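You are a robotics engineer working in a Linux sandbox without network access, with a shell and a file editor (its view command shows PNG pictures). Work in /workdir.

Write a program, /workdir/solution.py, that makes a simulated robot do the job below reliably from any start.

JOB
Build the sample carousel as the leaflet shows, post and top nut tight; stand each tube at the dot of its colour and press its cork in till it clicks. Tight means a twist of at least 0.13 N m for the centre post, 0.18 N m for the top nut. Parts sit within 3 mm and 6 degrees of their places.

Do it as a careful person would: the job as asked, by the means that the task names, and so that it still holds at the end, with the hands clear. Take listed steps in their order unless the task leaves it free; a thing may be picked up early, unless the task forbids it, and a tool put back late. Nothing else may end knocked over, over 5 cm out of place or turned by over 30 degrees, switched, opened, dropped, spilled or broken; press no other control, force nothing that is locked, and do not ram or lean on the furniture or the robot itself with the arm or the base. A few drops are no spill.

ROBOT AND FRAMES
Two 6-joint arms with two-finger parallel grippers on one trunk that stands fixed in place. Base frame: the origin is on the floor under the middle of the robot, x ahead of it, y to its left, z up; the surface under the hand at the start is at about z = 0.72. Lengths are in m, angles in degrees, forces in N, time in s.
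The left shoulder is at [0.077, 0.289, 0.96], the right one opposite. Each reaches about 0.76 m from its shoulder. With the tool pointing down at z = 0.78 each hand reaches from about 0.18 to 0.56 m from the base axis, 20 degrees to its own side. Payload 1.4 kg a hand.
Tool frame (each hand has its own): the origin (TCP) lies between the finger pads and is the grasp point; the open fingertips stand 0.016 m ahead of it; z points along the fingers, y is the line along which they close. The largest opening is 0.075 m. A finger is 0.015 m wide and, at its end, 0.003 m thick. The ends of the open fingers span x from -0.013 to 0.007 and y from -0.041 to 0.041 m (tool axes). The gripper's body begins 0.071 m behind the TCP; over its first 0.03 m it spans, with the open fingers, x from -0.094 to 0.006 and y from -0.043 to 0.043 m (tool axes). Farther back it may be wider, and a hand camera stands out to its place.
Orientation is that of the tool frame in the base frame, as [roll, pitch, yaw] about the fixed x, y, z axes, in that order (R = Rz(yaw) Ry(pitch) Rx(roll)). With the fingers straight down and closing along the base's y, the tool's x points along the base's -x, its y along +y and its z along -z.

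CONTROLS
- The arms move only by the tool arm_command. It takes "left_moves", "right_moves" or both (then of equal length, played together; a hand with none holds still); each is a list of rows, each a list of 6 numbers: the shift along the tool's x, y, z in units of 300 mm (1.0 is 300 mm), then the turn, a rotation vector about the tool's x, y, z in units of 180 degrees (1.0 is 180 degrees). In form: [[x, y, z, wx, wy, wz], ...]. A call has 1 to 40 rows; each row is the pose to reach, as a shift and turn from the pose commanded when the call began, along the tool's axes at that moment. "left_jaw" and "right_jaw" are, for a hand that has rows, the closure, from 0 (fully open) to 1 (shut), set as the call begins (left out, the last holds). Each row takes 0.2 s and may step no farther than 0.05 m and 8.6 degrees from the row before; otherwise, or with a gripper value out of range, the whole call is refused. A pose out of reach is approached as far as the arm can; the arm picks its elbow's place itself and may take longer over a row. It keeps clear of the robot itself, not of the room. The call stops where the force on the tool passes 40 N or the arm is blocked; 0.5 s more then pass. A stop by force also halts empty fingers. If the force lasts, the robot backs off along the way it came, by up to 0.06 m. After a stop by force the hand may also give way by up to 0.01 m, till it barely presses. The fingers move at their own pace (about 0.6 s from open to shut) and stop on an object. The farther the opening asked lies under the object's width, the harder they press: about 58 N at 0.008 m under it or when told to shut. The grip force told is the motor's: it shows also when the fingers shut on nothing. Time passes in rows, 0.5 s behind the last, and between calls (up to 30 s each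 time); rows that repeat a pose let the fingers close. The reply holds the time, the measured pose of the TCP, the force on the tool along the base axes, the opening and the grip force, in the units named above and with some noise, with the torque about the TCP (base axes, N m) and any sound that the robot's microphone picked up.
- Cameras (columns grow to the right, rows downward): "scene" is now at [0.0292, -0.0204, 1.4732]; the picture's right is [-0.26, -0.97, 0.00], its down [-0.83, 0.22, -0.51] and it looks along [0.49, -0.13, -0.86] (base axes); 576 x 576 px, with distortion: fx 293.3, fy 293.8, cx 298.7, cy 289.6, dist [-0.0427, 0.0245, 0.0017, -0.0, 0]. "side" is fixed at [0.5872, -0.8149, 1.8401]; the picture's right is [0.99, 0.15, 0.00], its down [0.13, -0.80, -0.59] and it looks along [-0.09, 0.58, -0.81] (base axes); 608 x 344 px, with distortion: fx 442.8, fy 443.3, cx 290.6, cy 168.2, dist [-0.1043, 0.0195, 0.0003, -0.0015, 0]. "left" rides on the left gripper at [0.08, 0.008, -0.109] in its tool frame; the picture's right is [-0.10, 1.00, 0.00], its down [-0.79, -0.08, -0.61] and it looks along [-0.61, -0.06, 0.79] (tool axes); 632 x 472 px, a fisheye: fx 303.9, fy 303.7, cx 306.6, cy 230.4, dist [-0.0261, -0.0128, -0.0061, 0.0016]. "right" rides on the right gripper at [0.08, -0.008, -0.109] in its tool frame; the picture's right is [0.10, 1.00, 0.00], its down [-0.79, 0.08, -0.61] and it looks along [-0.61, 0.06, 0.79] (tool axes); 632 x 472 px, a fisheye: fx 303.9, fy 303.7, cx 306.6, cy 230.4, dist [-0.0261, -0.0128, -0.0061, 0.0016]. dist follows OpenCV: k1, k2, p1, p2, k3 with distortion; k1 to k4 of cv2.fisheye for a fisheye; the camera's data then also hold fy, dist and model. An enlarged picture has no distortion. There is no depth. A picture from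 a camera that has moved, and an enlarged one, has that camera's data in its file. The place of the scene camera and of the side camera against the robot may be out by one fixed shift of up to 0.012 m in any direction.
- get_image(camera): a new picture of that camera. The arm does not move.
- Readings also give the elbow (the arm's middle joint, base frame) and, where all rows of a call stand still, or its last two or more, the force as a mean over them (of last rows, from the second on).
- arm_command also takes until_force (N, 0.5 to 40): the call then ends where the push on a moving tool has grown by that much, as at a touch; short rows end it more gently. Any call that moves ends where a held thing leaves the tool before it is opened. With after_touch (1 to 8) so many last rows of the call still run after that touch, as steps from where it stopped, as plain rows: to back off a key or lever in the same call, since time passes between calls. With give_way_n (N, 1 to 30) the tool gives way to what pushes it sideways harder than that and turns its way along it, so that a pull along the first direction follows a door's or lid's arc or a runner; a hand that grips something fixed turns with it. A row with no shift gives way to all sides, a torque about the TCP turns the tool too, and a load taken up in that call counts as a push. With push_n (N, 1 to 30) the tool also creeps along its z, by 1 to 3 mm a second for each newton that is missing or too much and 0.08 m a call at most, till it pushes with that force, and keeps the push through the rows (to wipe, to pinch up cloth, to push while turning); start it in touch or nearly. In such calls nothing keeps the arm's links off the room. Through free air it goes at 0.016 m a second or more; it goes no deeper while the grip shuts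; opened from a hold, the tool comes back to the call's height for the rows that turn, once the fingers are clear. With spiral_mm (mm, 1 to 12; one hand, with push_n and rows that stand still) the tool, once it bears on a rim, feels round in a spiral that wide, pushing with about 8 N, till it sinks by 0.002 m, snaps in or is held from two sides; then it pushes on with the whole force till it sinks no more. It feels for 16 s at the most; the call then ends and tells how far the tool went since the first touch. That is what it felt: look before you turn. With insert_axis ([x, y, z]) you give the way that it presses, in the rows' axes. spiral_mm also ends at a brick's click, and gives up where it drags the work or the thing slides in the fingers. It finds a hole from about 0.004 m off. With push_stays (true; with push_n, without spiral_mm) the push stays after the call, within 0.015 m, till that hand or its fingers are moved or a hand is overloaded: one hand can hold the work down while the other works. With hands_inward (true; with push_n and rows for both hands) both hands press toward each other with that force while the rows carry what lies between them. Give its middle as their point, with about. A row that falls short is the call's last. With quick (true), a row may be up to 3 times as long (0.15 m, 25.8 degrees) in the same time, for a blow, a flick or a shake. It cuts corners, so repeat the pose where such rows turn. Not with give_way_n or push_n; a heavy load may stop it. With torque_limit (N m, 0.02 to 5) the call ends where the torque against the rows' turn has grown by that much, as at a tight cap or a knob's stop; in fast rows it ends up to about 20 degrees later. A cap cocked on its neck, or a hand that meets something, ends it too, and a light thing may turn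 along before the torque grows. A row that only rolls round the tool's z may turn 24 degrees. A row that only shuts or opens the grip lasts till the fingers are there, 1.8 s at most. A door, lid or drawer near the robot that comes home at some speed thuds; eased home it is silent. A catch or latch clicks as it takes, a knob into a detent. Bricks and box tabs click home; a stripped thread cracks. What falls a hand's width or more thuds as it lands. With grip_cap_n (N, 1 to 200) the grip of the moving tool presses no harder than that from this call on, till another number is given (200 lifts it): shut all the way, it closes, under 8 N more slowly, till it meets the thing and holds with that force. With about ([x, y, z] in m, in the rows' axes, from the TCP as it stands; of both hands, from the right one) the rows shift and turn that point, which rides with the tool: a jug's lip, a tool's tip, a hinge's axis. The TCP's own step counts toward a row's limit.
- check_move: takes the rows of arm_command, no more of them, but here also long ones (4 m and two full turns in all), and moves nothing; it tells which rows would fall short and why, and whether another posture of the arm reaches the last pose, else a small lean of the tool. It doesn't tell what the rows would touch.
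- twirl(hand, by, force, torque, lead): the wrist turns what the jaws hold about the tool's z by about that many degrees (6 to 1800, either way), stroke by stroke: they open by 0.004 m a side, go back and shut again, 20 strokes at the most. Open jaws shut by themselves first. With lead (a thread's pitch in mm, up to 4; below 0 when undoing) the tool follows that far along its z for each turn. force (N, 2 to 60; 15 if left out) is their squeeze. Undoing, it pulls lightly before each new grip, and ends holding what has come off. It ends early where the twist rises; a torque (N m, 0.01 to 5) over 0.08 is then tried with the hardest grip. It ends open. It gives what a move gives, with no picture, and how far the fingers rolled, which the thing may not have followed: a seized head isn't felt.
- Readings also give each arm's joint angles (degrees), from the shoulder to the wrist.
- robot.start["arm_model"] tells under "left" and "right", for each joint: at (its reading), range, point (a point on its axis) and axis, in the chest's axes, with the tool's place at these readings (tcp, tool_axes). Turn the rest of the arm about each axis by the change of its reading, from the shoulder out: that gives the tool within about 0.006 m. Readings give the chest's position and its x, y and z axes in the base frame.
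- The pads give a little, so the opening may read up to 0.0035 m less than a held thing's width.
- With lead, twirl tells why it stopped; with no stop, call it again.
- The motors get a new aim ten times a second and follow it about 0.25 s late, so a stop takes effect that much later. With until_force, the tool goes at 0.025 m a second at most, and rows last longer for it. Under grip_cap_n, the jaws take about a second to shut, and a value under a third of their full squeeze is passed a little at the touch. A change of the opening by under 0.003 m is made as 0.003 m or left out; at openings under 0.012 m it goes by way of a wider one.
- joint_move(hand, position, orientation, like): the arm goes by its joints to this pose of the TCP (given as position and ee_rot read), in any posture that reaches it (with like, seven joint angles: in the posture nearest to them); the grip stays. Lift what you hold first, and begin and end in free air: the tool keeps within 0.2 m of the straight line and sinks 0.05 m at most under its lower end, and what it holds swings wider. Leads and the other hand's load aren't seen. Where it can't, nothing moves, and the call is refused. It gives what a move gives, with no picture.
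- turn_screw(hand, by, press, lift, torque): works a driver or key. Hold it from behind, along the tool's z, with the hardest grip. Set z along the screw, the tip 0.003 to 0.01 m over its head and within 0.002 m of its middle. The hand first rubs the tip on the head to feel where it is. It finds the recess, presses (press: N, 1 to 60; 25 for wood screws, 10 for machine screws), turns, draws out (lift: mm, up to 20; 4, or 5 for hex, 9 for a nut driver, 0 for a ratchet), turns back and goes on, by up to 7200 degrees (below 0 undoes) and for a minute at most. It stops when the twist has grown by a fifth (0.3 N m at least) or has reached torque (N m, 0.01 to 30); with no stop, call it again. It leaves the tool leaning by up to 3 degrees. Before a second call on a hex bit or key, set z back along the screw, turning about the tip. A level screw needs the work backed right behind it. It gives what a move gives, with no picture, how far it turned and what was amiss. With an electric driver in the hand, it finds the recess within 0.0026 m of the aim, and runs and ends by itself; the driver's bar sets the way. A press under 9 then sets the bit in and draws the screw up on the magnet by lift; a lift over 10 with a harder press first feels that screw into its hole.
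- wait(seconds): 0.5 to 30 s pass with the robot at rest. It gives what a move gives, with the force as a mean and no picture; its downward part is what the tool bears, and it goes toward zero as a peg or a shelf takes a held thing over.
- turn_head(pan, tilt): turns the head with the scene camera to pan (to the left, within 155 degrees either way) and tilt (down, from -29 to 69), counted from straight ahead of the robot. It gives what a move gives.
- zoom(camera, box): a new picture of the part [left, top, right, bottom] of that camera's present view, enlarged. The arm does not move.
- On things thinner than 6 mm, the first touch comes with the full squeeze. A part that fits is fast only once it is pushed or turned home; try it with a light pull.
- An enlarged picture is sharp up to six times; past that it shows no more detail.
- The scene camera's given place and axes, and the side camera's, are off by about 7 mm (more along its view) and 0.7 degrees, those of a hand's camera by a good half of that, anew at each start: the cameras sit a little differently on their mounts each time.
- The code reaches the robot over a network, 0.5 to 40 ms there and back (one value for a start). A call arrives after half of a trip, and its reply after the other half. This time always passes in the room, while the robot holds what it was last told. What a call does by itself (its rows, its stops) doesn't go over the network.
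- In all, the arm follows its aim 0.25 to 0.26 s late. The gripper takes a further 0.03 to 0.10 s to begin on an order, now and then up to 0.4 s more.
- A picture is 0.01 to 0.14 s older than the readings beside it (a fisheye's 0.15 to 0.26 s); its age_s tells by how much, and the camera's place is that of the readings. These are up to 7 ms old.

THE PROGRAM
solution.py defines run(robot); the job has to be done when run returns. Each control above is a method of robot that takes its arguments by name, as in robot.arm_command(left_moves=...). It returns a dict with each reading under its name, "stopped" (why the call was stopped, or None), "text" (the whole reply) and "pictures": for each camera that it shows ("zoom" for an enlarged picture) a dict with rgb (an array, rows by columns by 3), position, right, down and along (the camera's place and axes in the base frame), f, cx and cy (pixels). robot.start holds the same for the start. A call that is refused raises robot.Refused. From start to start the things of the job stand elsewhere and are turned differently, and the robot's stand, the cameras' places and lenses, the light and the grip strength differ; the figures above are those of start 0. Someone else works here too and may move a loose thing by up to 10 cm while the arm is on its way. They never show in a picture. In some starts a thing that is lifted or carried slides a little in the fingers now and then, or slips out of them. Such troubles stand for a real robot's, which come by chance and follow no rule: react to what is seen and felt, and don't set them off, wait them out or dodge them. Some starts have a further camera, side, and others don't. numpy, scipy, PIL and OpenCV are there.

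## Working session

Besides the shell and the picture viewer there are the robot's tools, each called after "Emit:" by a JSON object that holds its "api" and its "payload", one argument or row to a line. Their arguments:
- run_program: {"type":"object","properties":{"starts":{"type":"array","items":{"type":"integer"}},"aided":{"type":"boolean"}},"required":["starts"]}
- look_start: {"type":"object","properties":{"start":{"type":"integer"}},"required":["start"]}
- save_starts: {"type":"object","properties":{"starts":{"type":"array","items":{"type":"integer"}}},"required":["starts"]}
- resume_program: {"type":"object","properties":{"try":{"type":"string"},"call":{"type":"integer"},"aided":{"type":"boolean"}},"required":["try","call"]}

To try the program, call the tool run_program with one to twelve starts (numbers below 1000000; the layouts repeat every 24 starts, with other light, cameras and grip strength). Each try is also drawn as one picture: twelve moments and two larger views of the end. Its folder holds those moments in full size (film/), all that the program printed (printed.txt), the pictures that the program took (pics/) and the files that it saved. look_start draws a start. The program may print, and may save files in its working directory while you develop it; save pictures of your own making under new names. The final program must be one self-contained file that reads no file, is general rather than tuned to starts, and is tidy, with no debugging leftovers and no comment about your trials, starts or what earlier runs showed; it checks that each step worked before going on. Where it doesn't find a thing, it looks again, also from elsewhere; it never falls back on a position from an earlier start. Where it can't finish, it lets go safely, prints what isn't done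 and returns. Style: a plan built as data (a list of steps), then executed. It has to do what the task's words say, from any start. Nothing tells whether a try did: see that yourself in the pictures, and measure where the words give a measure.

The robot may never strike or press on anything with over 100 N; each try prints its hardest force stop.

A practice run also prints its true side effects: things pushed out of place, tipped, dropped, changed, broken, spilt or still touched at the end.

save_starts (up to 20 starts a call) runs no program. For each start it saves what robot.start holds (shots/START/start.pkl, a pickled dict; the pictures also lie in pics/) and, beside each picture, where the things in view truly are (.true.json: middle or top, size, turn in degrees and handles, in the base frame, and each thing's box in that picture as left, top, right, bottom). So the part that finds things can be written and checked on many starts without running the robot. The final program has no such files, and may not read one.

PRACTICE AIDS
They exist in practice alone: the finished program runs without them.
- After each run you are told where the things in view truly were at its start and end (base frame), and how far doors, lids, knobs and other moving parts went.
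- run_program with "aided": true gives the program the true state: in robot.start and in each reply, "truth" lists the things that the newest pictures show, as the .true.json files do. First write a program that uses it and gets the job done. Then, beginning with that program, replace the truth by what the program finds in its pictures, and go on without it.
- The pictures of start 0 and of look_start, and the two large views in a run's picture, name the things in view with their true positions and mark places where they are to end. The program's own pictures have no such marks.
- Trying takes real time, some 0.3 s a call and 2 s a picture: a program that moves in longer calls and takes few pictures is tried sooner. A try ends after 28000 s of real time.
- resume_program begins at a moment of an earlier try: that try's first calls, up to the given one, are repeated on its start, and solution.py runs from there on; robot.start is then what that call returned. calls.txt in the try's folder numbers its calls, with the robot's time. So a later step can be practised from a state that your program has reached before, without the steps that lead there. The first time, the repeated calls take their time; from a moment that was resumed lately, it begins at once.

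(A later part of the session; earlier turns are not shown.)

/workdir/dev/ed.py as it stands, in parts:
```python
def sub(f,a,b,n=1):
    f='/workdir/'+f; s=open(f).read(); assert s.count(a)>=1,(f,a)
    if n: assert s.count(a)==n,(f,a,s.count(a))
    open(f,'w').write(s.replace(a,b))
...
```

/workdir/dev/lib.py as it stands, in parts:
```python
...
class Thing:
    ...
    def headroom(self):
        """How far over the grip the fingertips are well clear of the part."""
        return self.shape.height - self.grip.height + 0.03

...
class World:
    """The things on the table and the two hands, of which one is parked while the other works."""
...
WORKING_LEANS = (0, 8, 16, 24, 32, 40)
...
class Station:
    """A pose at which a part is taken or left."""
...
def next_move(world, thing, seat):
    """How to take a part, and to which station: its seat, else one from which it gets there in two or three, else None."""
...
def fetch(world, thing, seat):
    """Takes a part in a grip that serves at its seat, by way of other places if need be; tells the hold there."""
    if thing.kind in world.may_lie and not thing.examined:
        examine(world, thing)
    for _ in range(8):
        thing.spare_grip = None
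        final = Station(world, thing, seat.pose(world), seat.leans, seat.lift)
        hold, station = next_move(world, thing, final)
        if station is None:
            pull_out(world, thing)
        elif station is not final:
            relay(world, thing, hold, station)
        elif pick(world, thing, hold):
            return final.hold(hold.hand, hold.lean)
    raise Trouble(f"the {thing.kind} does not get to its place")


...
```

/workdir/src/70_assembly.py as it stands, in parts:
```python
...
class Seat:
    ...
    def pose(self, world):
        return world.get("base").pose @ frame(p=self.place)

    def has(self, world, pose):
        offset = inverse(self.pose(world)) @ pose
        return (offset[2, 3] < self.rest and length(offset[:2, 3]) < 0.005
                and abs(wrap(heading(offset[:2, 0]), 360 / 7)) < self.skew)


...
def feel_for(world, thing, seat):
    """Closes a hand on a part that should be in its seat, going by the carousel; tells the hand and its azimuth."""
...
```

```bash
cd /workdir; cat src/70_assembly.py src/80_plan.py
```

```text
# ---------------------------------------------------------------------------
# Fitting the parts together
# ---------------------------------------------------------------------------

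PROBES = [np.zeros(3)] * 3 + list(ring(0.0015, 0, 4))
SCREW_PUSH = 12
CORK_PUSHES = (16, 20, 23, 26, 29, 32)


@dataclass(frozen=True)
class Seat:
    """Where a part belongs, in the base's frame.

    `catches` are the heights over the seat at which its foot has to find a hole or a stud, from the top down;
    `rest` is the most by which it may stay over the seat when it has found them all, and
    `skew` the most degrees by which it may be turned from one of the base's seven directions.
    """

    place: tuple
    catches: tuple
    rest: float
    skew: float = 180
    leans: tuple = WORKING_LEANS

    @property
    def lift(self):
        return self.catches[0] + 0.024

    def pose(self, world):
        return world.get("base").pose @ frame(p=self.place)

    def has(self, world, pose):
        offset = inverse(self.pose(world)) @ pose
        return (offset[2, 3] < self.rest and length(offset[:2, 3]) < 0.005
                and abs(wrap(heading(offset[:2, 0]), 360 / 7)) < self.skew)


TUBES = [f"{colour} tube" for colour in COLOURS]
POCKETS = dict(zip(TUBES, ring(POCKET_CIRCLE, 0.01, 7)))
SEATS = {"post": Seat((0, 0, 0.0206), (0.0114,), 0.006),
         "disc": Seat((0, 0, 0.0706), (0.027,), 0.003, 2, WORKING_LEANS + (-8, -16, -24)),
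         "nut": Seat((0, 0, 0.0886), (0.009,), 0.007),
         **{tube: Seat(tuple(place), (0.0666, 0.01), 0.005) for tube, place in POCKETS.items()}}
CORK_SEATS = {tube: Seat(tuple(place + 0.083 * UP), (0.012,), 0.006) for tube, place in POCKETS.items()}


def see_on_carousel(world, hand, view, thing, guess, heights=(0.0,)):
    """The pose of a part, held or not, that is at one of several heights over a guess."""
    others = world.resting(thing) if thing is hand.load else in_the_way(world, hand, view, thing)
    doubt = [0.001, 0.001, 0.002, 0.015, 0.015, 0.05 if thing.shape is DISC else 1e-6]
    pose, share = sight(thing.shape, [shifted(guess, z * UP) for z in heights], view, 0.003, lambda _: doubt, others)
    if share < 0.25:
        raise Unseen(thing)
    return pose


def see_placed(world, thing, hand):
    view = see_carousel(world, hand)
    thing.pose = see_on_carousel(world, hand, view, thing, thing.pose, (0, -0.002, -0.004))


def work_in(hand, seat, azimuth, catch, guide=None):
    """Takes the load's foot past a height over its seat at which it may catch, and tries around if it does.

    A load that passes through a hole at the height `guide` is swung about it.
    """
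    def go(height, push):
        foot = height * UP + correction
        axes = None if guide is None else aligning(UP, unit(guide * UP - foot))
        hand.follow([carrying(hand, seat @ frame(axes, foot), azimuth)], push, 0.004)
        return carry(inverse(seat), load_pose(hand)[:3, 3])

    correction = np.zeros(3)
    for probe in PROBES:
        go(catch + 0.004, 0)
        offset = go(catch - 0.007, 2)
        if offset[2] < catch - 0.0035:
            return True
        go(catch + 0.011, 0)
        correction = ((correction + probe - offset) * [1, 1, 0]).clip(-0.003, 0.003)
    return False


def holes_over_pockets(world, hand, seat, lift):
    """The best of the azimuths at which the held disc's holes are over the base's pockets."""
    azimuths = np.arange(7) * 360 / 7 - heading((inverse(seat) @ carrying(hand, seat, 0) @ hand.load_pose)[:3, 0])
    return max(azimuths, key=lambda azimuth: comfort(world, hand, hand.load, carrying(hand, seat, azimuth), lift))


def feel_for(world, thing, seat):
    """Closes a hand on a part that should be in its seat, going by the carousel; tells the hand and its azimuth."""
    station = Station(world, thing, thing.pose, seat.leans)
    hold = station.link(station)
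    if hold.hand is None:
        raise Trouble(f"no grip takes the {thing.kind} in its seat")
    hover(world, thing, hold)
    see_carousel(world, hold.hand)
    thing.pose = shifted(seat.pose(world), seat.rest / 2 * UP)
    grasp(world, thing, hold, thing.pose)
    thing.placed = True
    return hold.hand, hold.azimuth


def bring_home(world, thing, seat):
    """Gets a part into its seat; tells the hand, which still holds it, and its azimuth."""
    if seat.has(world, thing.pose):
        return feel_for(world, thing, seat)
    hold = fetch(world, thing, seat)
    hand, azimuth = hold.hand, hold.azimuth
    for _ in range(4):
        if thing.shape is DISC:
            azimuth = holes_over_pockets(world, hand, seat.pose(world), seat.lift)
        world.travel(hand, shifted(carrying(hand, seat.pose(world), azimuth), seat.lift * UP))
        see_load(hand)
        see_carousel(world, hand)
        goal = seat.pose(world)
        if thing.shape is DISC:
            azimuth -= wrap(heading((inverse(goal) @ carrying(hand, goal, azimuth) @ hand.load_pose)[:3, 0]), 360 / 7)
        hand.slide(shifted(carrying(hand, goal, azimuth), (seat.lift - 0.012) * UP), 0.005)
        hand.anchor()
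        if all(work_in(hand, goal, azimuth, catch, guide) for catch, guide in zip(seat.catches, (None,) + seat.catches)):
            hand.follow([carrying(hand, goal, azimuth)], 3, 0.005)
            pose = load_pose(hand)
            with suppress(Unseen):
                pose = see_on_carousel(world, hand, see_carousel(world, hand), thing, pose, (0, -0.004, 0.004, -0.008, 0.008))
            if seat.has(world, pose) or thing.shape is CORK and hand.clicked:
                thing.pose, thing.placed, hand.load_pose = pose, True, inverse(hand.pose) @ pose
                return hand, azimuth
        hand.follow([shifted(carrying(hand, goal, azimuth), seat.lift * UP)])
    raise Trouble(f"the {thing.kind} does not go in")


def set_in_place(world, kind):
    """Stands a part in its seat, lets go, and looks whether it sits there."""
    thing, seat = world.get(kind), SEATS[kind]
    for _ in range(3):
        hands = vantages(world, carry(seat.pose(world), thing.shape.height / 2 * UP))
        if not thing.placed:
            hand, azimuth = bring_home(world, thing, seat)
            hand.follow([carrying(hand, frame(seat.pose(world)[:3, :3], thing.place), azimuth)], 0)
            let_go(hand)
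            hands = itertools.chain([hand], hands)
        try:
            first_sight(hands, partial(see_placed, world, thing))
        except Unseen as unseen:
            thing.placed = unseen.thing is not thing
            raise
        thing.placed = seat.has(world, thing.pose)
        if thing.placed:
            if thing.shape is TUBE:  # its pocket tells its place better than its faint glass does
                thing.pose = seat.pose(world)
            return
    raise Trouble(f"the {kind} does not stay in its place")


def cork_for(world, seat):
    """The cork that is in a tube's mouth already, or else the farthest loose one."""
    corks = [thing for thing in world.things if thing.shape is CORK and seat.has(world, thing.pose)] or world.loose("cork")
    if not corks:
        raise Trouble("no further cork is to be seen")
    return max(corks, key=lambda cork: length(cork.place - world.get("base").place))


def press_cork(world, tube):
    """Presses a cork into a tube, harder and harder until it clicks."""
    if tube in world.corked:
        return
    seat = CORK_SEATS[tube]
    hand, azimuth = bring_home(world, cork_for(world, seat), seat)
    pose = carrying(hand, seat.pose(world), azimuth)
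    for push in CORK_PUSHES:
        if hand.holds and not hand.clicked:
            with suppress(Stopped):
                hand.follow([pose], push, 0.008)
                hand.pause()
    if hand.clicked:
        world.corked.add(tube)
        hand.load.pose = seat.pose(world)
    hand.follow([pose], 0)
    let_go(hand)
    if tube not in world.corked:
        raise Trouble(f"the cork of the {tube} does not click")


def longest_stroke(world, thing):
    """Hand and tool poses of the longest clockwise turn that a hand can give a standing part."""
    options = []
    for hand, lean in itertools.product(world.hands, WORKING_LEANS[1:]):
        azimuths = hand.bearing(thing.place) + np.arange(100, -101, -10)
        poses = [thing.grip.pose(frame(p=thing.place), azimuth, lean) for azimuth in azimuths]
        for good, run in itertools.groupby(poses, lambda pose: comfort(world, hand, thing, pose) > 5):
            run = list(run)
            if good and len(run) > 3:
                options.append((10 * len(run) - 2 * lean, hand, [shifted(pose, -thing.place) for pose in run]))
    if not options:
        raise Trouble(f"no hand can turn the {thing.kind}")
    return max(options, key=lambda option: option[0])[1:]


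def turn_once(hand, thing, arc, twist):
    """One stroke along the poses of an arc, pressing down so that the base stays; True if it met the twist."""
    close_on(hand, thing)
    hand.follow(arc[:1], SCREW_PUSH)
    at, resisted = 0, 0
    while at < len(arc) - 1 and resisted < 2:
        ahead = arc[at + 1:at + (2 if resisted else 4)]
        hand.follow(ahead, SCREW_PUSH, turn=5.1)
        at += len(ahead)
        resisted = resisted + 1 if hand.torque[2] > twist else 0
    hand.follow([arc[at]], 0)
    hand.jaws(thing.grip.opening)
    if resisted < 2:
        hand.follow(arc[at - 1::-1], step=0.03, turn=8.4)
    return resisted == 2


def tighten(world, kind, twist):
    """Screws a part down in strokes until it sits on its seat and resists with more than the twist."""
    thing, seat = world.get(kind), SEATS[kind]
    tight = False
    for _ in range(14):
        hand, arc = longest_stroke(world, thing)
        world.travel(hand, shifted(arc[0], thing.place + thing.headroom * UP), thing.grip.opening)
        see_placed(world, thing, hand)
        if tight and thing.place[2] - seat.pose(world)[2, 3] < 0.001:
            return
        poses = [shifted(pose, np.r_[seat.pose(world)[:2, 3], thing.place[2]]) for pose in arc]
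        reach_down(hand, poses[0])
        tight = any(turn_once(hand, thing, poses, twist) for _ in range(4))
        hand.rise(thing.headroom)
    raise Trouble(f"the {kind} does not get tight")


# ---------------------------------------------------------------------------
# The plan
# ---------------------------------------------------------------------------

PATIENCE = 8  # failures in a row


@dataclass(frozen=True)
class Step:
    """Steps of one stage may be done in any order."""

    stage: int
    text: str
    part: str
    action: callable
    onto: str = "base"


PLAN = [Step(0, "find the parts", "base", get_to_know),
        Step(1, "make room around the base", "cork", make_room),
        Step(2, "stand the post on the base's stud", "post", partial(set_in_place, kind="post")),
        Step(3, "tighten the post", "post", partial(tighten, kind="post", twist=0.24)),
        Step(4, "slide the disc onto the post", "disc", partial(set_in_place, kind="disc")),
        Step(5, "set the top nut on the post", "nut", partial(set_in_place, kind="nut")),
        Step(6, "tighten the top nut", "nut", partial(tighten, kind="nut", twist=0.28)),
        *[Step(7, f"stand the {tube} at its dot", tube, partial(set_in_place, kind=tube)) for tube in TUBES],
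        *[Step(8, f"press a cork into the {tube}", "cork", partial(press_cork, tube=tube), tube) for tube in TUBES]]


def next_step(world, steps, failures):
    """Of the earliest stage, the step with the nearest part and the farthest place, as the arm has the most room then.

    One that keeps failing lets the others go first.
    """
    def distance(kind):
        return min((length(thing.place - hand.root) for thing in world.things for hand in world.hands
                    if thing.kind == kind), default=0)

    return min(steps, key=lambda step: (step.stage, failures[step] // 2, distance(step.part), -distance(step.onto)))


def note_loss(world, thing, pose):
    """A part that has left the fingers over its seat may have fallen into it; any other has to be searched for."""
    for seat in CORK_SEATS.values() if thing.shape is CORK else [SEATS[thing.kind]]:
        if length((pose - seat.pose(world))[:2, 3]) < 0.015:
            thing.pose = seat.pose(world)
            return
    world.things.remove(thing)


def withdraw(world, hand):
    """Parks a hand, empty and open: what it still holds stays in its seat or goes onto the table."""
    if hand.load is None and gap(hand.read, parking(hand))[0] < 0.02:
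        return
    with suppress(Stopped):
        hand.pause()
    if hand.holds and not hand.load.placed:
        set_aside(world, hand)
    if hand.load and not hand.load.placed:
        note_loss(world, hand.load, load_pose(hand))
    hand.load = None
    hand.jaws(max(hand.opening + 0.008, 0.036))
    hand.rise(max(0.0, OVER_ALL - hand.pose[2, 3]))
    world.park(hand)


def recover(world, step, attempt):
    """After a failed step: frees the hands and looks at the whole table again."""
    world.may_lie.add(step.part)
    for hand in world.hands:
        withdraw(world, hand)
    if world.things:
        look_again(world, (0.0, 0.05, -0.04)[attempt % 3])


def execute(world, plan, troubles):
    """Works off a plan, and tells the steps that are not done."""
    steps, failures = list(plan), dict.fromkeys(plan, 0)
    step, in_a_row = None, 0
    while steps and in_a_row < PATIENCE:
        try:
            if in_a_row:
                recover(world, step, sum(failures.values()))
            step = next_step(world, steps, failures)
            step.action(world)
        except troubles as trouble:
            print(f"trouble with '{step.text}': {trouble}")
            failures[step] += 1
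            in_a_row += 1
            for hand in world.hands:
                hand.snags.append(hand.goal)
        else:
            print("done:", step.text)
            steps.remove(step)
            in_a_row = 0
    return steps


def run(robot):
    world, troubles = World([Hand(robot, side) for side in ("left", "right")]), (Trouble, robot.Refused)
    undone = execute(world, PLAN, troubles)
    for hand in world.hands:
        try:
            withdraw(world, hand)
        except troubles as trouble:
            print(f"the {hand.side} hand stays where it is: {trouble}")
    for step in undone:
        print("not done:", step.text)
```

```bash
cd /workdir; cat build.py; echo ------; cat dev/harness.py; echo ------; cat dev/common.py; echo ------; cat dev/full.py; echo -----; cat dev/ed.py; echo ----; cat dev/t22.py; cat dev/resume.txt; nproc
```

```text
"""python3 build.py [devfile] : concatenates src/*.py into lib (dev/lib.py) and solution.py (+ dev tail)"""
import glob,sys
src=''.join(open(f).read() for f in sorted(glob.glob('/workdir/src/*.py')))
open('/workdir/dev/lib.py','w').write(src)
if len(sys.argv)>1:
    if sys.argv[1]=='final': open('/workdir/solution.py','w').write(src)
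    else: open('/workdir/solution.py','w').write(src+''.join('\n\n'+open(f).read() for f in sys.argv[1:]))
------
import pickle, time, sys, traceback
sys.path.insert(0,'/workdir/dev')
from devtools import *
class Spy:
    def __init__(s,robot,n=0): s._r=robot; s.n=n; s.start=robot.start; s.Refused=robot.Refused; s.last=robot.start
    def __getattr__(s,k):
        f=getattr(s._r,k)
        def g(**kw):
            r=f(**kw); s.n+=1
            if 'time_s' in r and 'left_position' in r: s.last=r
            x={a:b for a,b in r.items() if not a.startswith(('left_','right_','chest','head','time_s','text','pictures','left joints','right joints','stops so')) and b}
            if x: say('  [%d %s] !! %s'%(s.n,k,x))
            return r
        return g
def say(*a): print(*a,file=LOG)
SPY=None; VIEWS=[]
_look=Hand.look
def look(self,points=None):
    v=_look(self,points); v.call=SPY.n; return v
Hand.look=look
def overlay(v,shape,pose,others,name):
    im=v.rgb[...,::-1].copy()
    for u in seen_outline(shape,pose,v,others)[1]: cv2.circle(im,tuple((u*16).round().astype(int).tolist()),16,(0,255,0),-1,cv2.LINE_AA,4)
    os.makedirs('ov',exist_ok=True); cv2.imwrite(f'ov/{name}.jpg',im)
_sight=sight
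def sight(shape,guesses,view,radius,doubt,others=()):
    p,share=_sight(shape,guesses,view,radius,doubt,others)
    if SPY and hasattr(view,'call'):
        nm=[k for k,v in globals().items() if isinstance(v,Shape) and v==shape and k.isupper()]; nm=(nm[0] if nm else 'STACK')+'_'+sys._getframe(1).f_code.co_name.replace('see_','')[:5]
        overlay(view,shape,p,others,'%04d_%s'%(view.call,nm)); d=twist_of(inverse(guesses[0])@p)*np.repeat([1e3,57.3],3)
        say('  [%d] fit %s %.2f at %s moved %s'%(view.call,nm,share,(p[:3,3]*1e3).round(1),d.round(1)))
        os.makedirs('sg',exist_ok=True); dump(dict(shape=shape,guesses=guesses,view=view,radius=radius,doubt=doubt(guesses[0]),others=[copy.copy(o) for o in others],pose=p,share=share),'sg/%04d_%s.pkl'%(view.call,nm))
    return p,share
def save(world,tag,extra=None):
    rob=[h.robot for h in world.hands]
    for h in world.hands: h.robot=None
    st=dict(n=SPY.n,hands=[{k:v for k,v in h.__dict__.items()} for h in world.hands],world={k:v for k,v in world.__dict__.items() if k not in ('hands','parked_balls')},extra=extra,t=SPY.last['time_s'])
    os.makedirs('st',exist_ok=True); dump(st,'st/%04d_%s.pkl'%(SPY.n,tag.replace(' ','_')))
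    for h,r in zip(world.hands,rob): h.robot=r
    say('== %s: call %d, t %.0f, real %.0f, cpu %.0f'%(tag,SPY.n,SPY.last['time_s'],time.time()-T0,time.process_time()))
def begin(robot):
    global SPY,T0
    T0=time.time()
    if robot.start.get('time_s',1)==0:
        SPY=Spy(robot); return World([Hand(SPY,s) for s in ('left','right')]),None
    st=load(open('/workdir/dev/resume.txt').read().strip(),globals()); SPY=Spy(robot,st['n'])
    hands=[]
    for d in st['hands']:
        h=object.__new__(Hand); h.__dict__.update(clicked=False,snags=[],goal=np.eye(4)); h.__dict__.update(d); h.robot=SPY; hands.append(h)
    W=World(hands); W.__dict__.update(st['world'])
    for t in W.things: t.shape=BASE if t.kind=='base' else KINDS[t.kind].shape
    for h in hands:
        if h.load: h.load.shape=KINDS[h.load.kind].shape
    return W,st['extra']
_add=Calibration.add
def add(self,hand,read,s):
    global CAL; CAL=self
    pred=twist_of(inverse(self.base)@self.effect(hand,read)[1]@s)*np.repeat([1e3,57.3],3)
    _add(self,hand,read,s); m=[length(twist_of(inverse(self.effect(h,r)[1]@x)@self.base)/self.NOISE) for h,r,x in self.sightings]; say('  cal',hand.side,hand.joints(read).round(),'pred',pred.round(1),'miss %.1f'%max(m))
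Calibration.add=add
Hand.force=property(lambda self:np.array(self.reply.get(self.side + "_mean force", self.reply[self.side + "_force"])))
------
_follow=Hand.follow
def follow(self,poses,push=0.0,*a,**k):
    _follow(self,poses,push,*a,**k)
    if VERBOSE: say('  [%d] push %g miss %s turn %s Fz %.1f Tz %.2f w %.1f'%(SPY.n,push,((self.pose-poses[-1])[:3,3]*1e3).round(1),(rotvec(self.pose[:3,:3]@poses[-1][:3,:3].T)*57.3).round(1),self.force[2],self.torque[2],self.opening*1e3))
Hand.follow=follow; VERBOSE=True
def rel(W,pose): 
    r=inverse(W.get('base').pose)@pose; return '%s tilt %s yaw %.1f'%((r[:3,3]*1e3).round(1),(r[:2,2]*57.3).round(1),wrap(heading(r[:3,0]),360/7))
------
def logged(name,describe,owner=None):
    f=getattr(owner,name) if owner else globals()[name]
    def g(*a,**k):
        say(' [%d] %s %s'%(SPY.n,name,describe(*a,**k))); return f(*a,**k)
    if owner: setattr(owner,name,g)
    else: globals()[name]=g
mm=lambda p:(np.asarray(p)*1e3).round().astype(int)
logged('pick',lambda W,t,h:'%s at %s axis %s: %s lean %d az %d mark %.0f'%(t.kind,mm(t.place),t.pose[:3,2].round(2),h.hand.side,h.lean,h.azimuth,h.mark))
logged('put_down',lambda W,h,goal,az:'at %s axis %s az %d'%(mm(goal[:3,3]),goal[:3,2].round(2),az))
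logged('work_in',lambda h,seat,az,catch,guide=None:'catch %.4f az %.0f'%(catch,az))
logged('turn_once',lambda h,t,arc,tw:'%s %d'%(h.side,len(arc)))
logged('look_again',lambda W,a:''); logged('withdraw',lambda W,h:h.side+' %.4f'%h.opening); logged('set_aside',lambda W,h:''); logged('let_go',lambda h:''); logged('examine',lambda W,t:'')
_move=World.move
def move(self,hand,goal,opening=None):
    t0=time.process_time(); _move(self,hand,goal,opening); say('  [%d] moved %s to %s off %.1f mm %.1f deg F %s w %.1f cpu %.1f'%(SPY.n,hand.side,mm(goal[:3,3]),gap(hand.pose,goal)[0]*1e3,gap(hand.pose,goal)[1],hand.force.round(),hand.opening*1e3,time.process_time()-t0))
World.move=move
_close=close_on
def close_on(h,t):
    try: _close(h,t)
    finally: say('  [%d] closed w %.1f g %.0f'%(SPY.n,h.opening*1e3,h.reply[h.side+'_grasp_force']))
_find=Survey.find
def find(self,wanted,others,may_lie,misses):
    r=_find(self,wanted,others,may_lie,misses); say('  found',', '.join('%s %d %s%s'%(t.kind[:3],m*100,mm(t.place[:2]),'' if t.upright else ' lying') for t,m in r)); return r
Survey.find=find
_stock=take_stock
def take_stock(W,views):
    os.makedirs('sv',exist_ok=True); dump(dict(cal=[(h.side,r,s) for h,r,s in CAL.sightings] if 'CAL' in globals() else None,start=SPY.start,views=views,base=W.get('base').pose,things=W.things,misses=W.misses,may_lie=W.may_lie),'sv/%04d.pkl'%SPY.n); _stock(W,views)
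_print=print
def print(*a,**k):
    if 'file' not in k:
        _print('>> [%d]'%SPY.n,*a,file=LOG)
        if a[0]=='done:': return
        SAID.append(0)
        if len(SAID)>5 and a[0]!='left:': return
        a=[str(x)[-110:] for x in a]
    _print(*a,**k)
SAID=[]
def run(robot):
    W,todo=begin(robot)
    try:
        left=[s.text for s in PLAN] if todo is None else list(todo)
        def saving(s):
            def act(W):
                save(W,s.text[:5]+s.text[-12:],list(left))
                try: s.action(W)
                except Trouble: save(W,'trouble',list(left)); raise
                left.remove(s.text)
            return replace(s,action=act)
        plan=[saving(s) for s in PLAN if s.text in left]
        if todo is not None and 'trouble' in open('/workdir/dev/resume.txt').read(): recover(W,plan[0],1)
        undone=execute(W,plan,(Trouble,robot.Refused))
        for h in W.hands: withdraw(W,h)
        save(W,'end',[]); print('left:',len(undone))
    except Exception:
        traceback.print_exc(file=LOG); print('left:','crash',traceback.format_exc())
-----
def sub(f,a,b,n=1):
    f='/workdir/'+f; s=open(f).read(); assert s.count(a)>=1,(f,a)
    if n: assert s.count(a)==n,(f,a,s.count(a))
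    open(f,'w').write(s.replace(a,b))
def between(f,a,b,new):
    f='/workdir/'+f; s=open(f).read(); i=s.index(a); j=s.index(b,i) if b else len(s); open(f,'w').write(s[:i]+new+s[j:])
----
"""planning only: do grips exist for all parts?"""
from devtools import *; from lib import *; import time
def truew(s):
    from t15 import kind
    class R: start=pickle.load(open(f'/workdir/shots/{s}/start.pkl','rb'))
    W=World([Hand(R,k) for k in ('left','right')]); T=true_things(s)
    for t in T:
        k=kind(t); sh=BASE if k=='base' else KINDS[k].shape
        Rm=about(UP,t['yaw']-90)
        if k=='post' and t['tilt']>45:
            Rm=about(UP,t['yaw']+FLIP)@about([0,1,0],90); P=frame(Rm,t['centre']-Rm[:,2]*.0385)
        else: P=frame(Rm,[*t['centre'][:2],t['foot_top_z'][0]])
        W.things.append(Thing(k,sh,P,k=='base'))
    b=W.get('base').place; yaw=-45 if abs(wrap(heading(W.get('disc').place-b)+90))>25 or W.get('orange tube').place[0]>.6 else 0
    rk=np.array([t.place for t in W.things if t.shape is TUBE and t.place[2]>.722])
    u=rk[:,:2]-rk[:,:2].mean(0); yaw=min((0,-45),key=lambda a:np.ptp(np.array([t.place for t in W.things])@toward(a)))
    cl=[p[:2]+.02*(i*toward(yaw)+j*toward(yaw+90))[:2] for p in rk for i in (-1,0,1) for j in(-1,0,1)]
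    W.clutter=np.c_[cl,np.full(len(cl),.014),np.full(len(cl),.752)]; W.fence(yaw)
    g=np.mgrid[0:1:.009,-.7:.8:.009].reshape(2,-1).T; D=ring(1.,0,36)[:,:2]
    W.bare=g[(g@D.T<np.max([D@t.place[:2] for t in W.things],axis=0)).all(1)]
    return W
FLIP=int(os.environ.get('FLIP',0))
def getw(s):
    if s>=100: return truew(s-100)
    W=load(f'w/{s}.pkl')
    for t in W.things: t.shape=BASE if t.kind=='base' else KINDS[t.kind].shape
    for h in W.hands: h.reply=dict(h.reply)
    return W
def at(h,pose):
    r=h.to_read(pose); h.reply[h.side+'_position']=r[:3,3]; h.reply[h.side+'_ee_rot']=Rotation.from_matrix(r[:3,:3]).as_euler('xyz',degrees=True)
def go(W,h,pose,op):
    o=W.other(h); at(o,parking(o)@o.distortion(parking(o)))
    w=W.way(h,pose,op)
    if not w and os.environ.get('WHY'):
        from t23 import parts,fmt
        print('NOWAY',h.side,'load' if h.load else '',h.pose[:3,3].round(3),fmt(parts(W,h,h.pose,op,(),True)),'->',pose[:3,3].round(3),fmt(parts(W,h,pose,op,(),True)))
    at(h,pose); return '' if w else 'NOWAY'
def sim(W,t,seat):
    out=''; lift=seat.catches[0]+.024
    for i in range(4):
        final=Station(W,t,seat.pose(W),WORKING_LEANS,lift)
        try: hold,st=next_move(W,t,final)
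        except Trouble:
            if os.environ.get('WHY'):
                from t23 import why; print('at',t.place.round(3)); why(W,t,top=3); print('seat',seat.pose(W)[:3,3].round(3)); why(W,t,seat.pose(W),top=4)
            return out+'FAIL'
        h=hold.hand; g=GRIPS[t.shape]; P=g.pose(t.pose,hold.azimuth,hold.lean)
        out+=go(W,h,shifted(P,headroom(t.shape)*UP),g.opening); h.load,h.load_pose=t,inverse(P)@t.pose; at(h,shifted(P,.04*UP))
        then=st.hold(h,hold.lean); Q=carrying(h,st.pose,then.azimuth); out+=go(W,h,shifted(Q,(lift if st is final else .03)*UP),g.width); h.load=None
        t.pose=st.pose; at(h,shifted(Q,headroom(t.shape)*UP)); out+='%s%d:%d'%(h.side[0],hold.lean,hold.mark)+('' if st is final else '>' if t.upright else '~')
        if st is final: t.placed=True; return out
    return out+'LOOP'
if __name__=='__main__':
  for s in map(int,sys.argv[1:]):
    W=getw(s); t0=time.time(); out=[]
    for h in W.hands: at(h,parking(h))
    steps=PLAN[1:]
    while steps:
        st=next_step(W,steps,dict.fromkeys(steps,0)); steps.remove(st)
        if st.action is make_room:
            import lib
            def rl(W,t,hold,station): out.append('room %s%d:%d'%(hold.hand.side[0],hold.lean,hold.mark)); t.pose=station.pose
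            lib.relay=rl; make_room(W); continue
        k=st.action.keywords
        try:
            if st.action.func is set_in_place: out.append(k['kind'][:3]+' '+sim(W,W.get(k['kind']),SEATS[k['kind']]))
            elif st.action.func is tighten: h,arc=longest_stroke(W,W.get(k['kind'])); out.append('[%s%d %d]'%(h.side[0],round(math.degrees(math.acos(-arc[0][2,2]))),10*len(arc)-10))
            else:
                if not W.loose('cork'): W.things.append(Thing('cork',CORK,spare)); W.loose('cork')
                spare=min(W.loose('cork'),key=lambda t:length(t.place-W.get('base').place)).pose if len(W.loose('cork'))>2 else spare
                c=max([t for t in W.things if t.kind=='cork' and not t.placed],key=lambda t:length(t.place-W.get('base').place)); out.append(sim(W,c,CORK_SEATS[k['tube']]))
        except Trouble as e: out.append('TROUBLE %s'%e)
    print(s,' '.join(out),'behind %d'%heading(W.boards[0]),'%.0fs'%(time.time()-t0),flush=True)
/workdir/runs/025_start51/st/0287_tight_the_top_nut.pkl
2
```

```bash
cd /workdir; cat > /tmp/e.py <<'EOF'
import sys; sys.path.insert(0,'/workdir/dev')
from ed import *
sub('src/70_assembly.py','''    if seat.has(world, thing.pose):
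        return feel_for(world, thing, seat)
''','''    thing.spare_grip = None
    if seat.has(world, thing.pose):
        return feel_for(world, thing, seat)
''')
sub('dev/t22.py',"final=Station(W,t,seat.pose(W),WORKING_LEANS,lift)\n        try: hold,st=next_move(W,t,final)\n        except Trouble:","final=Station(W,t,seat.pose(W),seat.leans,lift)\n        hold,st=next_move(W,t,final)\n        if st is None:")
sub('dev/t22.py',"headroom(t.shape)","t.headroom",0)
sub('dev/harness.py',"W=World(hands); W.__dict__.update(st['world'])","W=World(hands); W.__dict__.update(st['world'])\n    if W.first_extent is None: W.first_extent=W.extent")
EOF
python3 /tmp/e.py; python3 build.py; grep -n "headroom\|WORKING" dev/t23.py; cat dev/devtools.py; grep -n "left the\|slipp\|leaves" runs/0{28,29,30}_*/dev.log | cut -c1-220 | head -20
```

```text
21:            p=min((parts(W,h,Q,GRIPS[t.shape].opening,[t]) for Q in (P,shifted(P,headroom(t.shape)*UP))),key=lambda p:min(p[0].values()))
import pickle, sys, os, cv2, numpy as np, json, glob
np.set_printoptions(precision=4,suppress=True,linewidth=160)
class _Log:
    def write(s,t):
        with open('dev.log','a') as f: f.write(t)
    def flush(s): pass
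LOG=_Log()
class _P(pickle.Pickler):
    def persistent_id(s,o):
        if isinstance(o,np.ndarray) and o.dtype==np.uint8 and o.ndim==3: return ('png',cv2.imencode('.png',o)[1].tobytes())
        if type(o).__name__ in ('View','Thing','Shape','Plan','Stack'): return ('obj',type(o).__name__,id(o),{k:v for k,v in o.__dict__.items() if k not in ('edge_fields','tints','smoothed')})
        return None
def dump(o,path):
    with open(path,'wb') as f: _P(f).dump(o)
def load(path,ns=None):
    if ns is None:
        import lib; ns=lib.__dict__
    memo={}
    class U(pickle.Unpickler):
        def persistent_load(s,p):
            if p[0]=='png': return cv2.imdecode(np.frombuffer(p[1],np.uint8),1)
            if p[2] not in memo:
                o=object.__new__(ns[p[1]]); o.__dict__.update(p[3]); p[1]=='View' and o.__dict__.update(edge_fields={},smoothed={}); p[1]=='Shape' and o.__dict__.setdefault('holes',()); memo[p[2]]=o
            return memo[p[2]]
    with open(path,'rb') as f: return U(f).load()
def true_things(s):
    th={}
    for f in glob.glob(f'/workdir/shots/{s%24}/pics/*.true.json'):
        for t in json.load(open(f))['things']: th[(t['name'],tuple(t['centre']))]=t
    return list(th.values())
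runs/028_start76/dev.log:66:  [97 arm_command] !! {'stopped': 'stopped in row 4 (right hand): the held thing left the tool; the commanded pose is now the measured one', 'stopped in row 4 (right hand)': 'the held thing le
runs/028_start76/dev.log:68:>> [99] trouble with 'stand the post on the base's stud': the post has slipped out of the fingers
runs/028_start76/dev.log:114:  [162 arm_command] !! {'stopped': 'stopped in row 4 (right hand): the held thing left the tool; the commanded pose is now the measured one', 'stopped in row 4 (right hand)': 'the held thing 
runs/028_start76/dev.log:116:>> [164] trouble with 'stand the post on the base's stud': the post has slipped out of the fingers
runs/028_start83/dev.log:572:  [595 arm_command] !! {'stopped': 'stopped in row 5 (left hand): the held thing left the tool; the commanded pose is now the measured one', 'stopped in row 5 (left hand)': 'the held thing le
runs/028_start83/dev.log:573:>> [595] trouble with 'stand the blue tube at its dot': the left hand: stopped in row 5 (left hand): the held thing left the tool; the commanded pose is now the measured one
runs/030_start100/dev.log:70:  [100 arm_command] !! {'stopped': 'stopped in row 33 (right hand): the held thing left the tool; the commanded pose is now the measured one', 'heard': 'thud', 'stopped in row 33 (right hand)
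runs/030_start100/dev.log:72:>> [100] trouble with 'stand the post on the base's stud': the right hand: stopped in row 33 (right hand): the held thing left the tool; the commanded pose is now the measured one
runs/030_start100/dev.log:102:  [141 arm_command] !! {'stopped': 'stopped in row 1 (left hand): the held thing left the tool; the commanded pose is now the measured one', 'stopped in row 1 (left hand)': 'the held thing l
runs/030_start100/dev.log:104:>> [143] trouble with 'stand the post on the base's stud': the post has slipped out of the fingers
runs/030_start100/dev.log:151:  [210 arm_command] !! {'stopped': 'stopped in row 4 (left hand): the held thing left the tool; the commanded pose is now the measured one', 'stopped in row 4 (left hand)': 'the held thing l
runs/030_start100/dev.log:153:>> [210] trouble with 'stand the post on the base's stud': the left hand: stopped in row 4 (left hand): the held thing left the tool; the commanded pose is now the measured one
runs/030_start97/dev.log:591:  [613 arm_command] !! {'stopped': 'stopped in row 4 (left hand): the held thing left the tool; the commanded pose is now the measured one', 'stopped in row 4 (left hand)': 'the held thing le
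runs/030_start97/dev.log:593:>> [613] trouble with 'stand the blue tube at its dot': the left hand: stopped in row 4 (left hand): the held thing left the tool; the commanded pose is now the measured one
```

```bash
cd /workdir; (cd dev; WHY=1 nohup python3 t22.py $(seq 100 111) > /tmp/t22a.txt 2>&1 &) ; (cd dev; WHY=1 nohup python3 t22.py $(seq 112 123) > /tmp/t22b.txt 2>&1 &) ; sed -i 's/headroom(t.shape)/t.headroom/' dev/t23.py; sed -n 58,175p runs/030_start100/dev.log | cut -c1-200
```

```text
  [89] fit POST_right 0.53 at [ 373.5 -193.   731.7] moved [-0.3  0.3  1.9  0.2 -0.  -0. ]
 [89] pick post at [ 371 -143  731] axis [ 0.05 -1.   -0.  ]: right lean -92 az 190 mark 9
  [91] moved right to [ 372 -183  807] off 3.4 mm 0.6 deg F [-0. -0.  1.] w 33.5 cpu 0.1
  [92] fit POST_recog 0.63 at [ 369.8 -142.6  730.4] moved [ 0.5 -1.6 -0.4 -0.4 -0.   0. ]
  [92] fit POST_right 0.62 at [ 372.4 -192.6  730.6] moved [-0.2  0.   1.9  0.1 -0.   0. ]
  [93] push 0 miss [-0.1 -1.  -0.4] turn [-0.1 -0.1  0. ] Fz 1.1 Tz 0.00 w 33.5
  [94] push 0 miss [-1.5 -1.5 -0.3] turn [-0.2  0.4  0. ] Fz 0.8 Tz 0.00 w 33.5
  [95] push 0 miss [ 0.3 -1.   0.2] turn [-0.  -0.2 -0.2] Fz -0.6 Tz -0.01 w 33.5
  [96] closed w 21.2 g 34
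  [97] push 0 miss [-3.9 -2.5 -6.2] turn [-0.5  1.  -0.2] Fz -4.3 Tz -0.03 w 21.2
  [99] fit POST_load 0.70 at [ 367.5 -145.1  763. ] moved [ 0.7 -0.2 -0.8 -0.2 -0.4  0. ]
 [99] put_down at [ 370 -173  731] axis [-0.5   0.87  0.  ] az 180
  [100 arm_command] !! {'stopped': 'stopped in row 33 (right hand): the held thing left the tool; the commanded pose is now the measured one', 'heard': 'thud', 'stopped in row 33 (right hand)': 'the h
== trouble: call 100, t 160, real 397, cpu 45
>> [100] trouble with 'stand the post on the base's stud': the right hand: stopped in row 33 (right hand): the held thing left the tool; the commanded pose is now the measured one
 [100] withdraw left 0.0751
 [100] withdraw right 0.0000
  [103] push 0 miss [-0.1  0.2 -1.6] turn [-0.1  0.3 -0. ] Fz -0.9 Tz -0.01 w 36.0
  [105] moved right to [ 219 -264  981] off 1.1 mm 0.5 deg F [1. 0. 0.] w 36.0 cpu 0.1
 [105] look_again 
  [107] moved left to [ 420  260 1040] off 3.1 mm 0.2 deg F [-2. -0. -1.] w 75.1 cpu 0.0
  [110] moved left to [ 420  160 1050] off 3.1 mm 0.4 deg F [-1.  0. -1.] w 75.1 cpu 0.0
  [113] moved left to [ 310  130 1000] off 1.6 mm 0.6 deg F [ 1. -0.  1.] w 75.1 cpu 0.0
  [116] moved left to [231 252 981] off 1.7 mm 0.7 deg F [ 0. -0.  0.] w 75.1 cpu 0.0
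  [118] moved right to [ 270 -310 1000] off 1.9 mm 0.4 deg F [0. 1. 0.] w 75.1 cpu 0.1
  [121] moved right to [ 420 -160 1050] off 2.7 mm 0.5 deg F [1. 0. 1.] w 75.1 cpu 0.0
  [124] moved right to [ 310 -130 1000] off 1.9 mm 0.2 deg F [-1. -1. -1.] w 75.1 cpu 0.0
  [127] moved right to [421 -36 906] off 3.5 mm 0.5 deg F [-0. -0.  0.] w 75.1 cpu 0.0
  [128] fit STACK_fits 0.91 at [455.8 -18.  719.8] moved [ 1.1 -0.4 -0.2 -0.1 -0.   0.1]
  found cor 65 [474 236], dis 65 [ 235 -212], cor 63 [434 188], cor 63 [299   9], cor 61 [298  99], cor 60 [356  74], cor 59 [225  -1], cor 58 [206 -80], nut 53 [303 -82], pos 38 [ 372 -173] lying, pi
== stand base's stud: call 128, t 195, real 465, cpu 65
 [128] examine 
  [130] moved right to [ 321 -161  877] off 5.0 mm 0.9 deg F [1. 1. 0.] w 75.1 cpu 0.0
  [131] fit POST_recog 0.66 at [ 371.8 -172.7  731. ] moved [-0.   0.4  0.1  0.5  0.  -0. ]
  [131] fit POST_right 0.52 at [ 346.7 -129.5  731.1] moved [-0.2 -0.   2.   0.1  0.  -0. ]
 [131] pick post at [ 372 -173  731] axis [-0.5   0.86  0.01]: left lean -52 az 179 mark 10
  [133] moved right to [ 219 -264  981] off 1.4 mm 0.4 deg F [ 0.  1. -0.] w 75.1 cpu 0.0
  [135] moved left to [ 349 -133  805] off 4.5 mm 0.5 deg F [-1.  1.  0.] w 33.3 cpu 0.0
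  [136] fit POST_recog 0.62 at [ 370.8 -173.   731. ] moved [-0.   1.1  0.3  0.4  0.2 -0. ]
  [136] fit POST_right 0.54 at [ 346.1 -130.   730.7] moved [ 0.3  0.   2.5  0.  -0.1 -0. ]
  [137] push 0 miss [ 1.8 -2.4  1.4] turn [-0.2 -0.1  0.1] Fz -1.7 Tz 0.01 w 33.3
  [138] push 0 miss [-0.3 -0.4 -0.9] turn [-0.2 -0.2  0. ] Fz 0.7 Tz -0.02 w 33.3
  [139] closed w 21.1 g 37
  [140] push 0 miss [-4.3  5.3 -8.1] turn [1.  0.7 0.1] Fz -2.0 Tz 0.01 w 22.1
  [141 arm_command] !! {'stopped': 'stopped in row 1 (left hand): the held thing left the tool; the commanded pose is now the measured one', 'stopped in row 1 (left hand)': 'the held thing left the to
== trouble: call 143, t 238, real 514, cpu 72
>> [143] trouble with 'stand the post on the base's stud': the post has slipped out of the fingers
 [143] withdraw left 0.0000
  [146] push 0 miss [-0.1  1.7 -4.7] turn [0.3 0.3 0.1] Fz -1.0 Tz -0.02 w 36.0
  [148] moved left to [231 252 981] off 2.6 mm 0.6 deg F [ 0. -0.  0.] w 36.0 cpu 0.0
 [148] withdraw right 0.0751
 [148] look_again 
  [150] moved left to [ 270  220 1000] off 2.8 mm 0.5 deg F [-1.  0. -1.] w 75.1 cpu 0.0
  [153] moved left to [ 360  220 1040] off 1.2 mm 0.5 deg F [-1. -0. -1.] w 75.1 cpu 0.0
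  [156] moved left to [ 420  170 1040] off 3.1 mm 0.4 deg F [ 0. -0.  0.] w 75.1 cpu 0.0
  [159] moved left to [ 420   70 1050] off 0.8 mm 0.4 deg F [-1.  1. -0.] w 75.1 cpu 0.0
  [162] moved left to [ 310   40 1000] off 3.0 mm 0.7 deg F [ 2. -1.  1.] w 75.1 cpu 0.0
  [165] moved left to [231 252 981] off 1.7 mm 0.2 deg F [ 1. -0.  0.] w 75.1 cpu 0.0
  [167] moved right to [ 270 -220 1000] off 2.5 mm 0.3 deg F [-1. -1. -1.] w 75.1 cpu 0.0
  [170] moved right to [ 360 -220 1040] off 2.5 mm 0.5 deg F [-2.  0. -1.] w 75.1 cpu 0.1
  [173] moved right to [ 420 -170 1040] off 0.9 mm 0.3 deg F [0. 0. 0.] w 75.1 cpu 0.1
  [176] moved right to [ 420  -70 1050] off 2.4 mm 0.6 deg F [1. 1. 0.] w 75.1 cpu 0.1
  [179] moved right to [ 310  -40 1000] off 3.2 mm 0.7 deg F [2. 1. 1.] w 75.1 cpu 0.0
  [182] moved right to [420 -35 906] off 3.8 mm 0.6 deg F [0. 1. 1.] w 75.1 cpu 0.0
  [183] fit STACK_fits 0.92 at [457.2 -19.9 719.8] moved [-2.3  0.3 -0.1 -0.1 -0.  -0.3]
  found dis 69 [ 235 -212], cor 65 [356  75], cor 65 [299   8], cor 64 [474 236], cor 64 [436 188], cor 60 [298  99], cor 60 [224  -1], nut 60 [302 -82], cor 58 [206 -80], pin 33 [474 138], pur 32 [54
== stand base's stud: call 183, t 286, real 596, cpu 91
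 [183] examine 
  [185] moved right to [ 350 -135  877] off 3.4 mm 0.7 deg F [1. 1. 0.] w 75.1 cpu 0.0
  [186] fit POST_recog 0.49 at [ 401.5 -141.5  730.5] moved [  0.5   7.6  47.4 168.9   0.    0.1]
  [186] fit POST_right 0.51 at [378.5 -97.1 730.9] moved [-0.4  0.8  2.1  1.4  0.  -0. ]
 [186] pick post at [ 401 -141  731] axis [-0.48  0.88 -0.  ]: left lean -52 az 170 mark 6
  [188] moved right to [ 219 -264  981] off 1.3 mm 0.4 deg F [-1.  0. -1.] w 75.1 cpu 0.1
  [191] moved left to [ 379 -102  805] off 3.1 mm 0.5 deg F [-1.  1.  0.] w 34.0 cpu 0.0
  [192] fit POST_recog 0.51 at [ 401.5 -141.3  729.8] moved [ 1.2 -0.1  0.2  1.1 -0.  -0. ]
  [192] fit POST_right 0.53 at [378.2 -96.5 730.3] moved [-0.5 -0.2  1.6  1.2 -0.1 -0. ]
 [192] pick post at [378 -97 731] axis [ 0.44 -0.9   0.  ]: right lean 110 az 0 mark 8
  [194] moved left to [231 252 981] off 2.4 mm 0.4 deg F [-0. -0. -1.] w 34.0 cpu 0.0
  [196] moved right to [ 394 -130  806] off 3.8 mm 0.6 deg F [ 0. -0.  1.] w 32.9 cpu 0.1
  [197] fit POST_recog 0.56 at [377.  -96.2 729.9] moved [ 1.  -0.9 -0.9 -0.3 -0.   0. ]
  [197] fit POST_right 0.75 at [ 399.3 -141.   729.8] moved [ 0.1 -0.1  1.9 -0.1  0.1  0. ]
 [197] pick post at [ 399 -141  731] axis [-0.45  0.9   0.  ]: left lean -52 az 170 mark 6
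  [199] moved right to [ 219 -264  981] off 2.8 mm 0.5 deg F [1. 0. 1.] w 32.9 cpu 0.1
  [201] moved left to [ 378 -101  805] off 2.8 mm 0.5 deg F [-1.  2.  0.] w 34.0 cpu 0.0
  [202] fit POST_recog 0.74 at [ 399.9 -141.9  730.5] moved [ 0.5 -0.1 -1.1  0.4  0.1  0. ]
  [202] fit POST_right 0.58 at [377.9 -96.8 730.4] moved [ 0.   0.1  1.9  0.1 -0.1  0. ]
  [203] push 0 miss [-0.4 -1.6 -0.5] turn [ 0.2  0.1 -0.1] Fz 1.4 Tz -0.01 w 34.0
  [204] push 0 miss [-0.3 -0.7  1.1] turn [-0.5 -0.1 -0.1] Fz 0.5 Tz 0.01 w 34.0
  [205] closed w 21.1 g 34
  [206] push 0 miss [ -5.    8.6 -15.7] turn [2.  1.6 0.1] Fz -2.9 Tz 0.02 w 21.1
  [207] push 0 miss [-0.5  1.8 -0.2] turn [0.2 0.3 0.1] Fz -4.3 Tz 0.04 w 21.1
  [209] fit POST_load 0.71 at [ 398.9 -139.4  768.9] moved [ 1.  -0.2  1.7  0.1  0.7 -0. ]
 [209] put_down at [348 130 720] axis [0. 0. 1.] az 80
  [210 arm_command] !! {'stopped': 'stopped in row 4 (left hand): the held thing left the tool; the commanded pose is now the measured one', 'stopped in row 4 (left hand)': 'the held thing left the to
== trouble: call 210, t 377, real 714, cpu 127
>> [210] trouble with 'stand the post on the base's stud': the left hand: stopped in row 4 (left hand): the held thing left the tool; the commanded pose is now the measured one
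 [210] withdraw left 0.0000
  [213] push 0 miss [-0.1  1.9 -4.4] turn [0.2 0.2 0.2] Fz -2.4 Tz 0.00 w 36.0
  [215] moved left to [231 252 981] off 0.8 mm 0.6 deg F [-0. -0. -0.] w 36.0 cpu 0.0
 [215] withdraw right 0.0329
 [215] look_again 
  [217] moved left to [ 270  260 1000] off 2.0 mm 0.2 deg F [-1. -0. -1.] w 75.1 cpu 0.0
  [220] moved left to [ 360  260 1040] off 1.6 mm 0.4 deg F [-1. -0. -1.] w 75.1 cpu 0.0
  [223] moved left to [ 420  210 1040] off 1.0 mm 0.5 deg F [-1.  0. -0.] w 75.1 cpu 0.0
  [226] moved left to [ 420  110 1050] off 0.7 mm 0.5 deg F [-1.  1. -1.] w 75.1 cpu 0.0
  [229] moved left to [ 310   80 1000] off 2.5 mm 0.4 deg F [ 0.  0. -0.] w 75.1 cpu 0.0
  [232] moved left to [231 252 981] off 2.0 mm 0.2 deg F [ 1. -1.  1.] w 75.1 cpu 0.0
  [234] moved right to [ 270 -260 1000] off 1.6 mm 0.4 deg F [-1.  0. -1.] w 74.5 cpu 0.0
  [237] moved right to [ 420 -110 1050] off 3.5 mm 0.4 deg F [-2. -1. -1.] w 74.5 cpu 0.0
  [240] moved right to [ 310  -80 1000] off 4.8 mm 0.4 deg F [2. 1. 1.] w 74.5 cpu 0.0
  [243] moved right to [421 -36 905] off 5.3 mm 0.4 deg F [0. 0. 1.] w 74.5 cpu 0.0
  [244] fit STACK_fits 0.90 at [457.1 -19.9 719.8] moved [-0.   0.1  0.  -0.  -0.  -0. ]
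  found dis 69 [ 235 -212], cor 68 [434 188], cor 65 [355  74], cor 64 [300   9], cor 64 [473 235], cor 63 [206 -79], cor 63 [298  99], cor 61 [225  -1], nut 49 [295 -84], ora 35 [753 201], pin 35 [47
== stand base's stud: call 244, t 412, real 789, cpu 147
 [244] examine 
  [246] moved right to [ 296 -105  877] off 5.3 mm 0.6 deg F [ 1.  0. -0.] w 74.5 cpu 0.0
  [247] fit POST_recog 0.49 at [323.2 -60.2 731.8] moved [-0.8 -0.1 -1.4  1.6  0.  -0. ]
  [247] fit POST_right 0.69 at [ 336.1 -108.6  731.9] moved [-0.1  0.1  2.   0.  -0.  -0. ]
```

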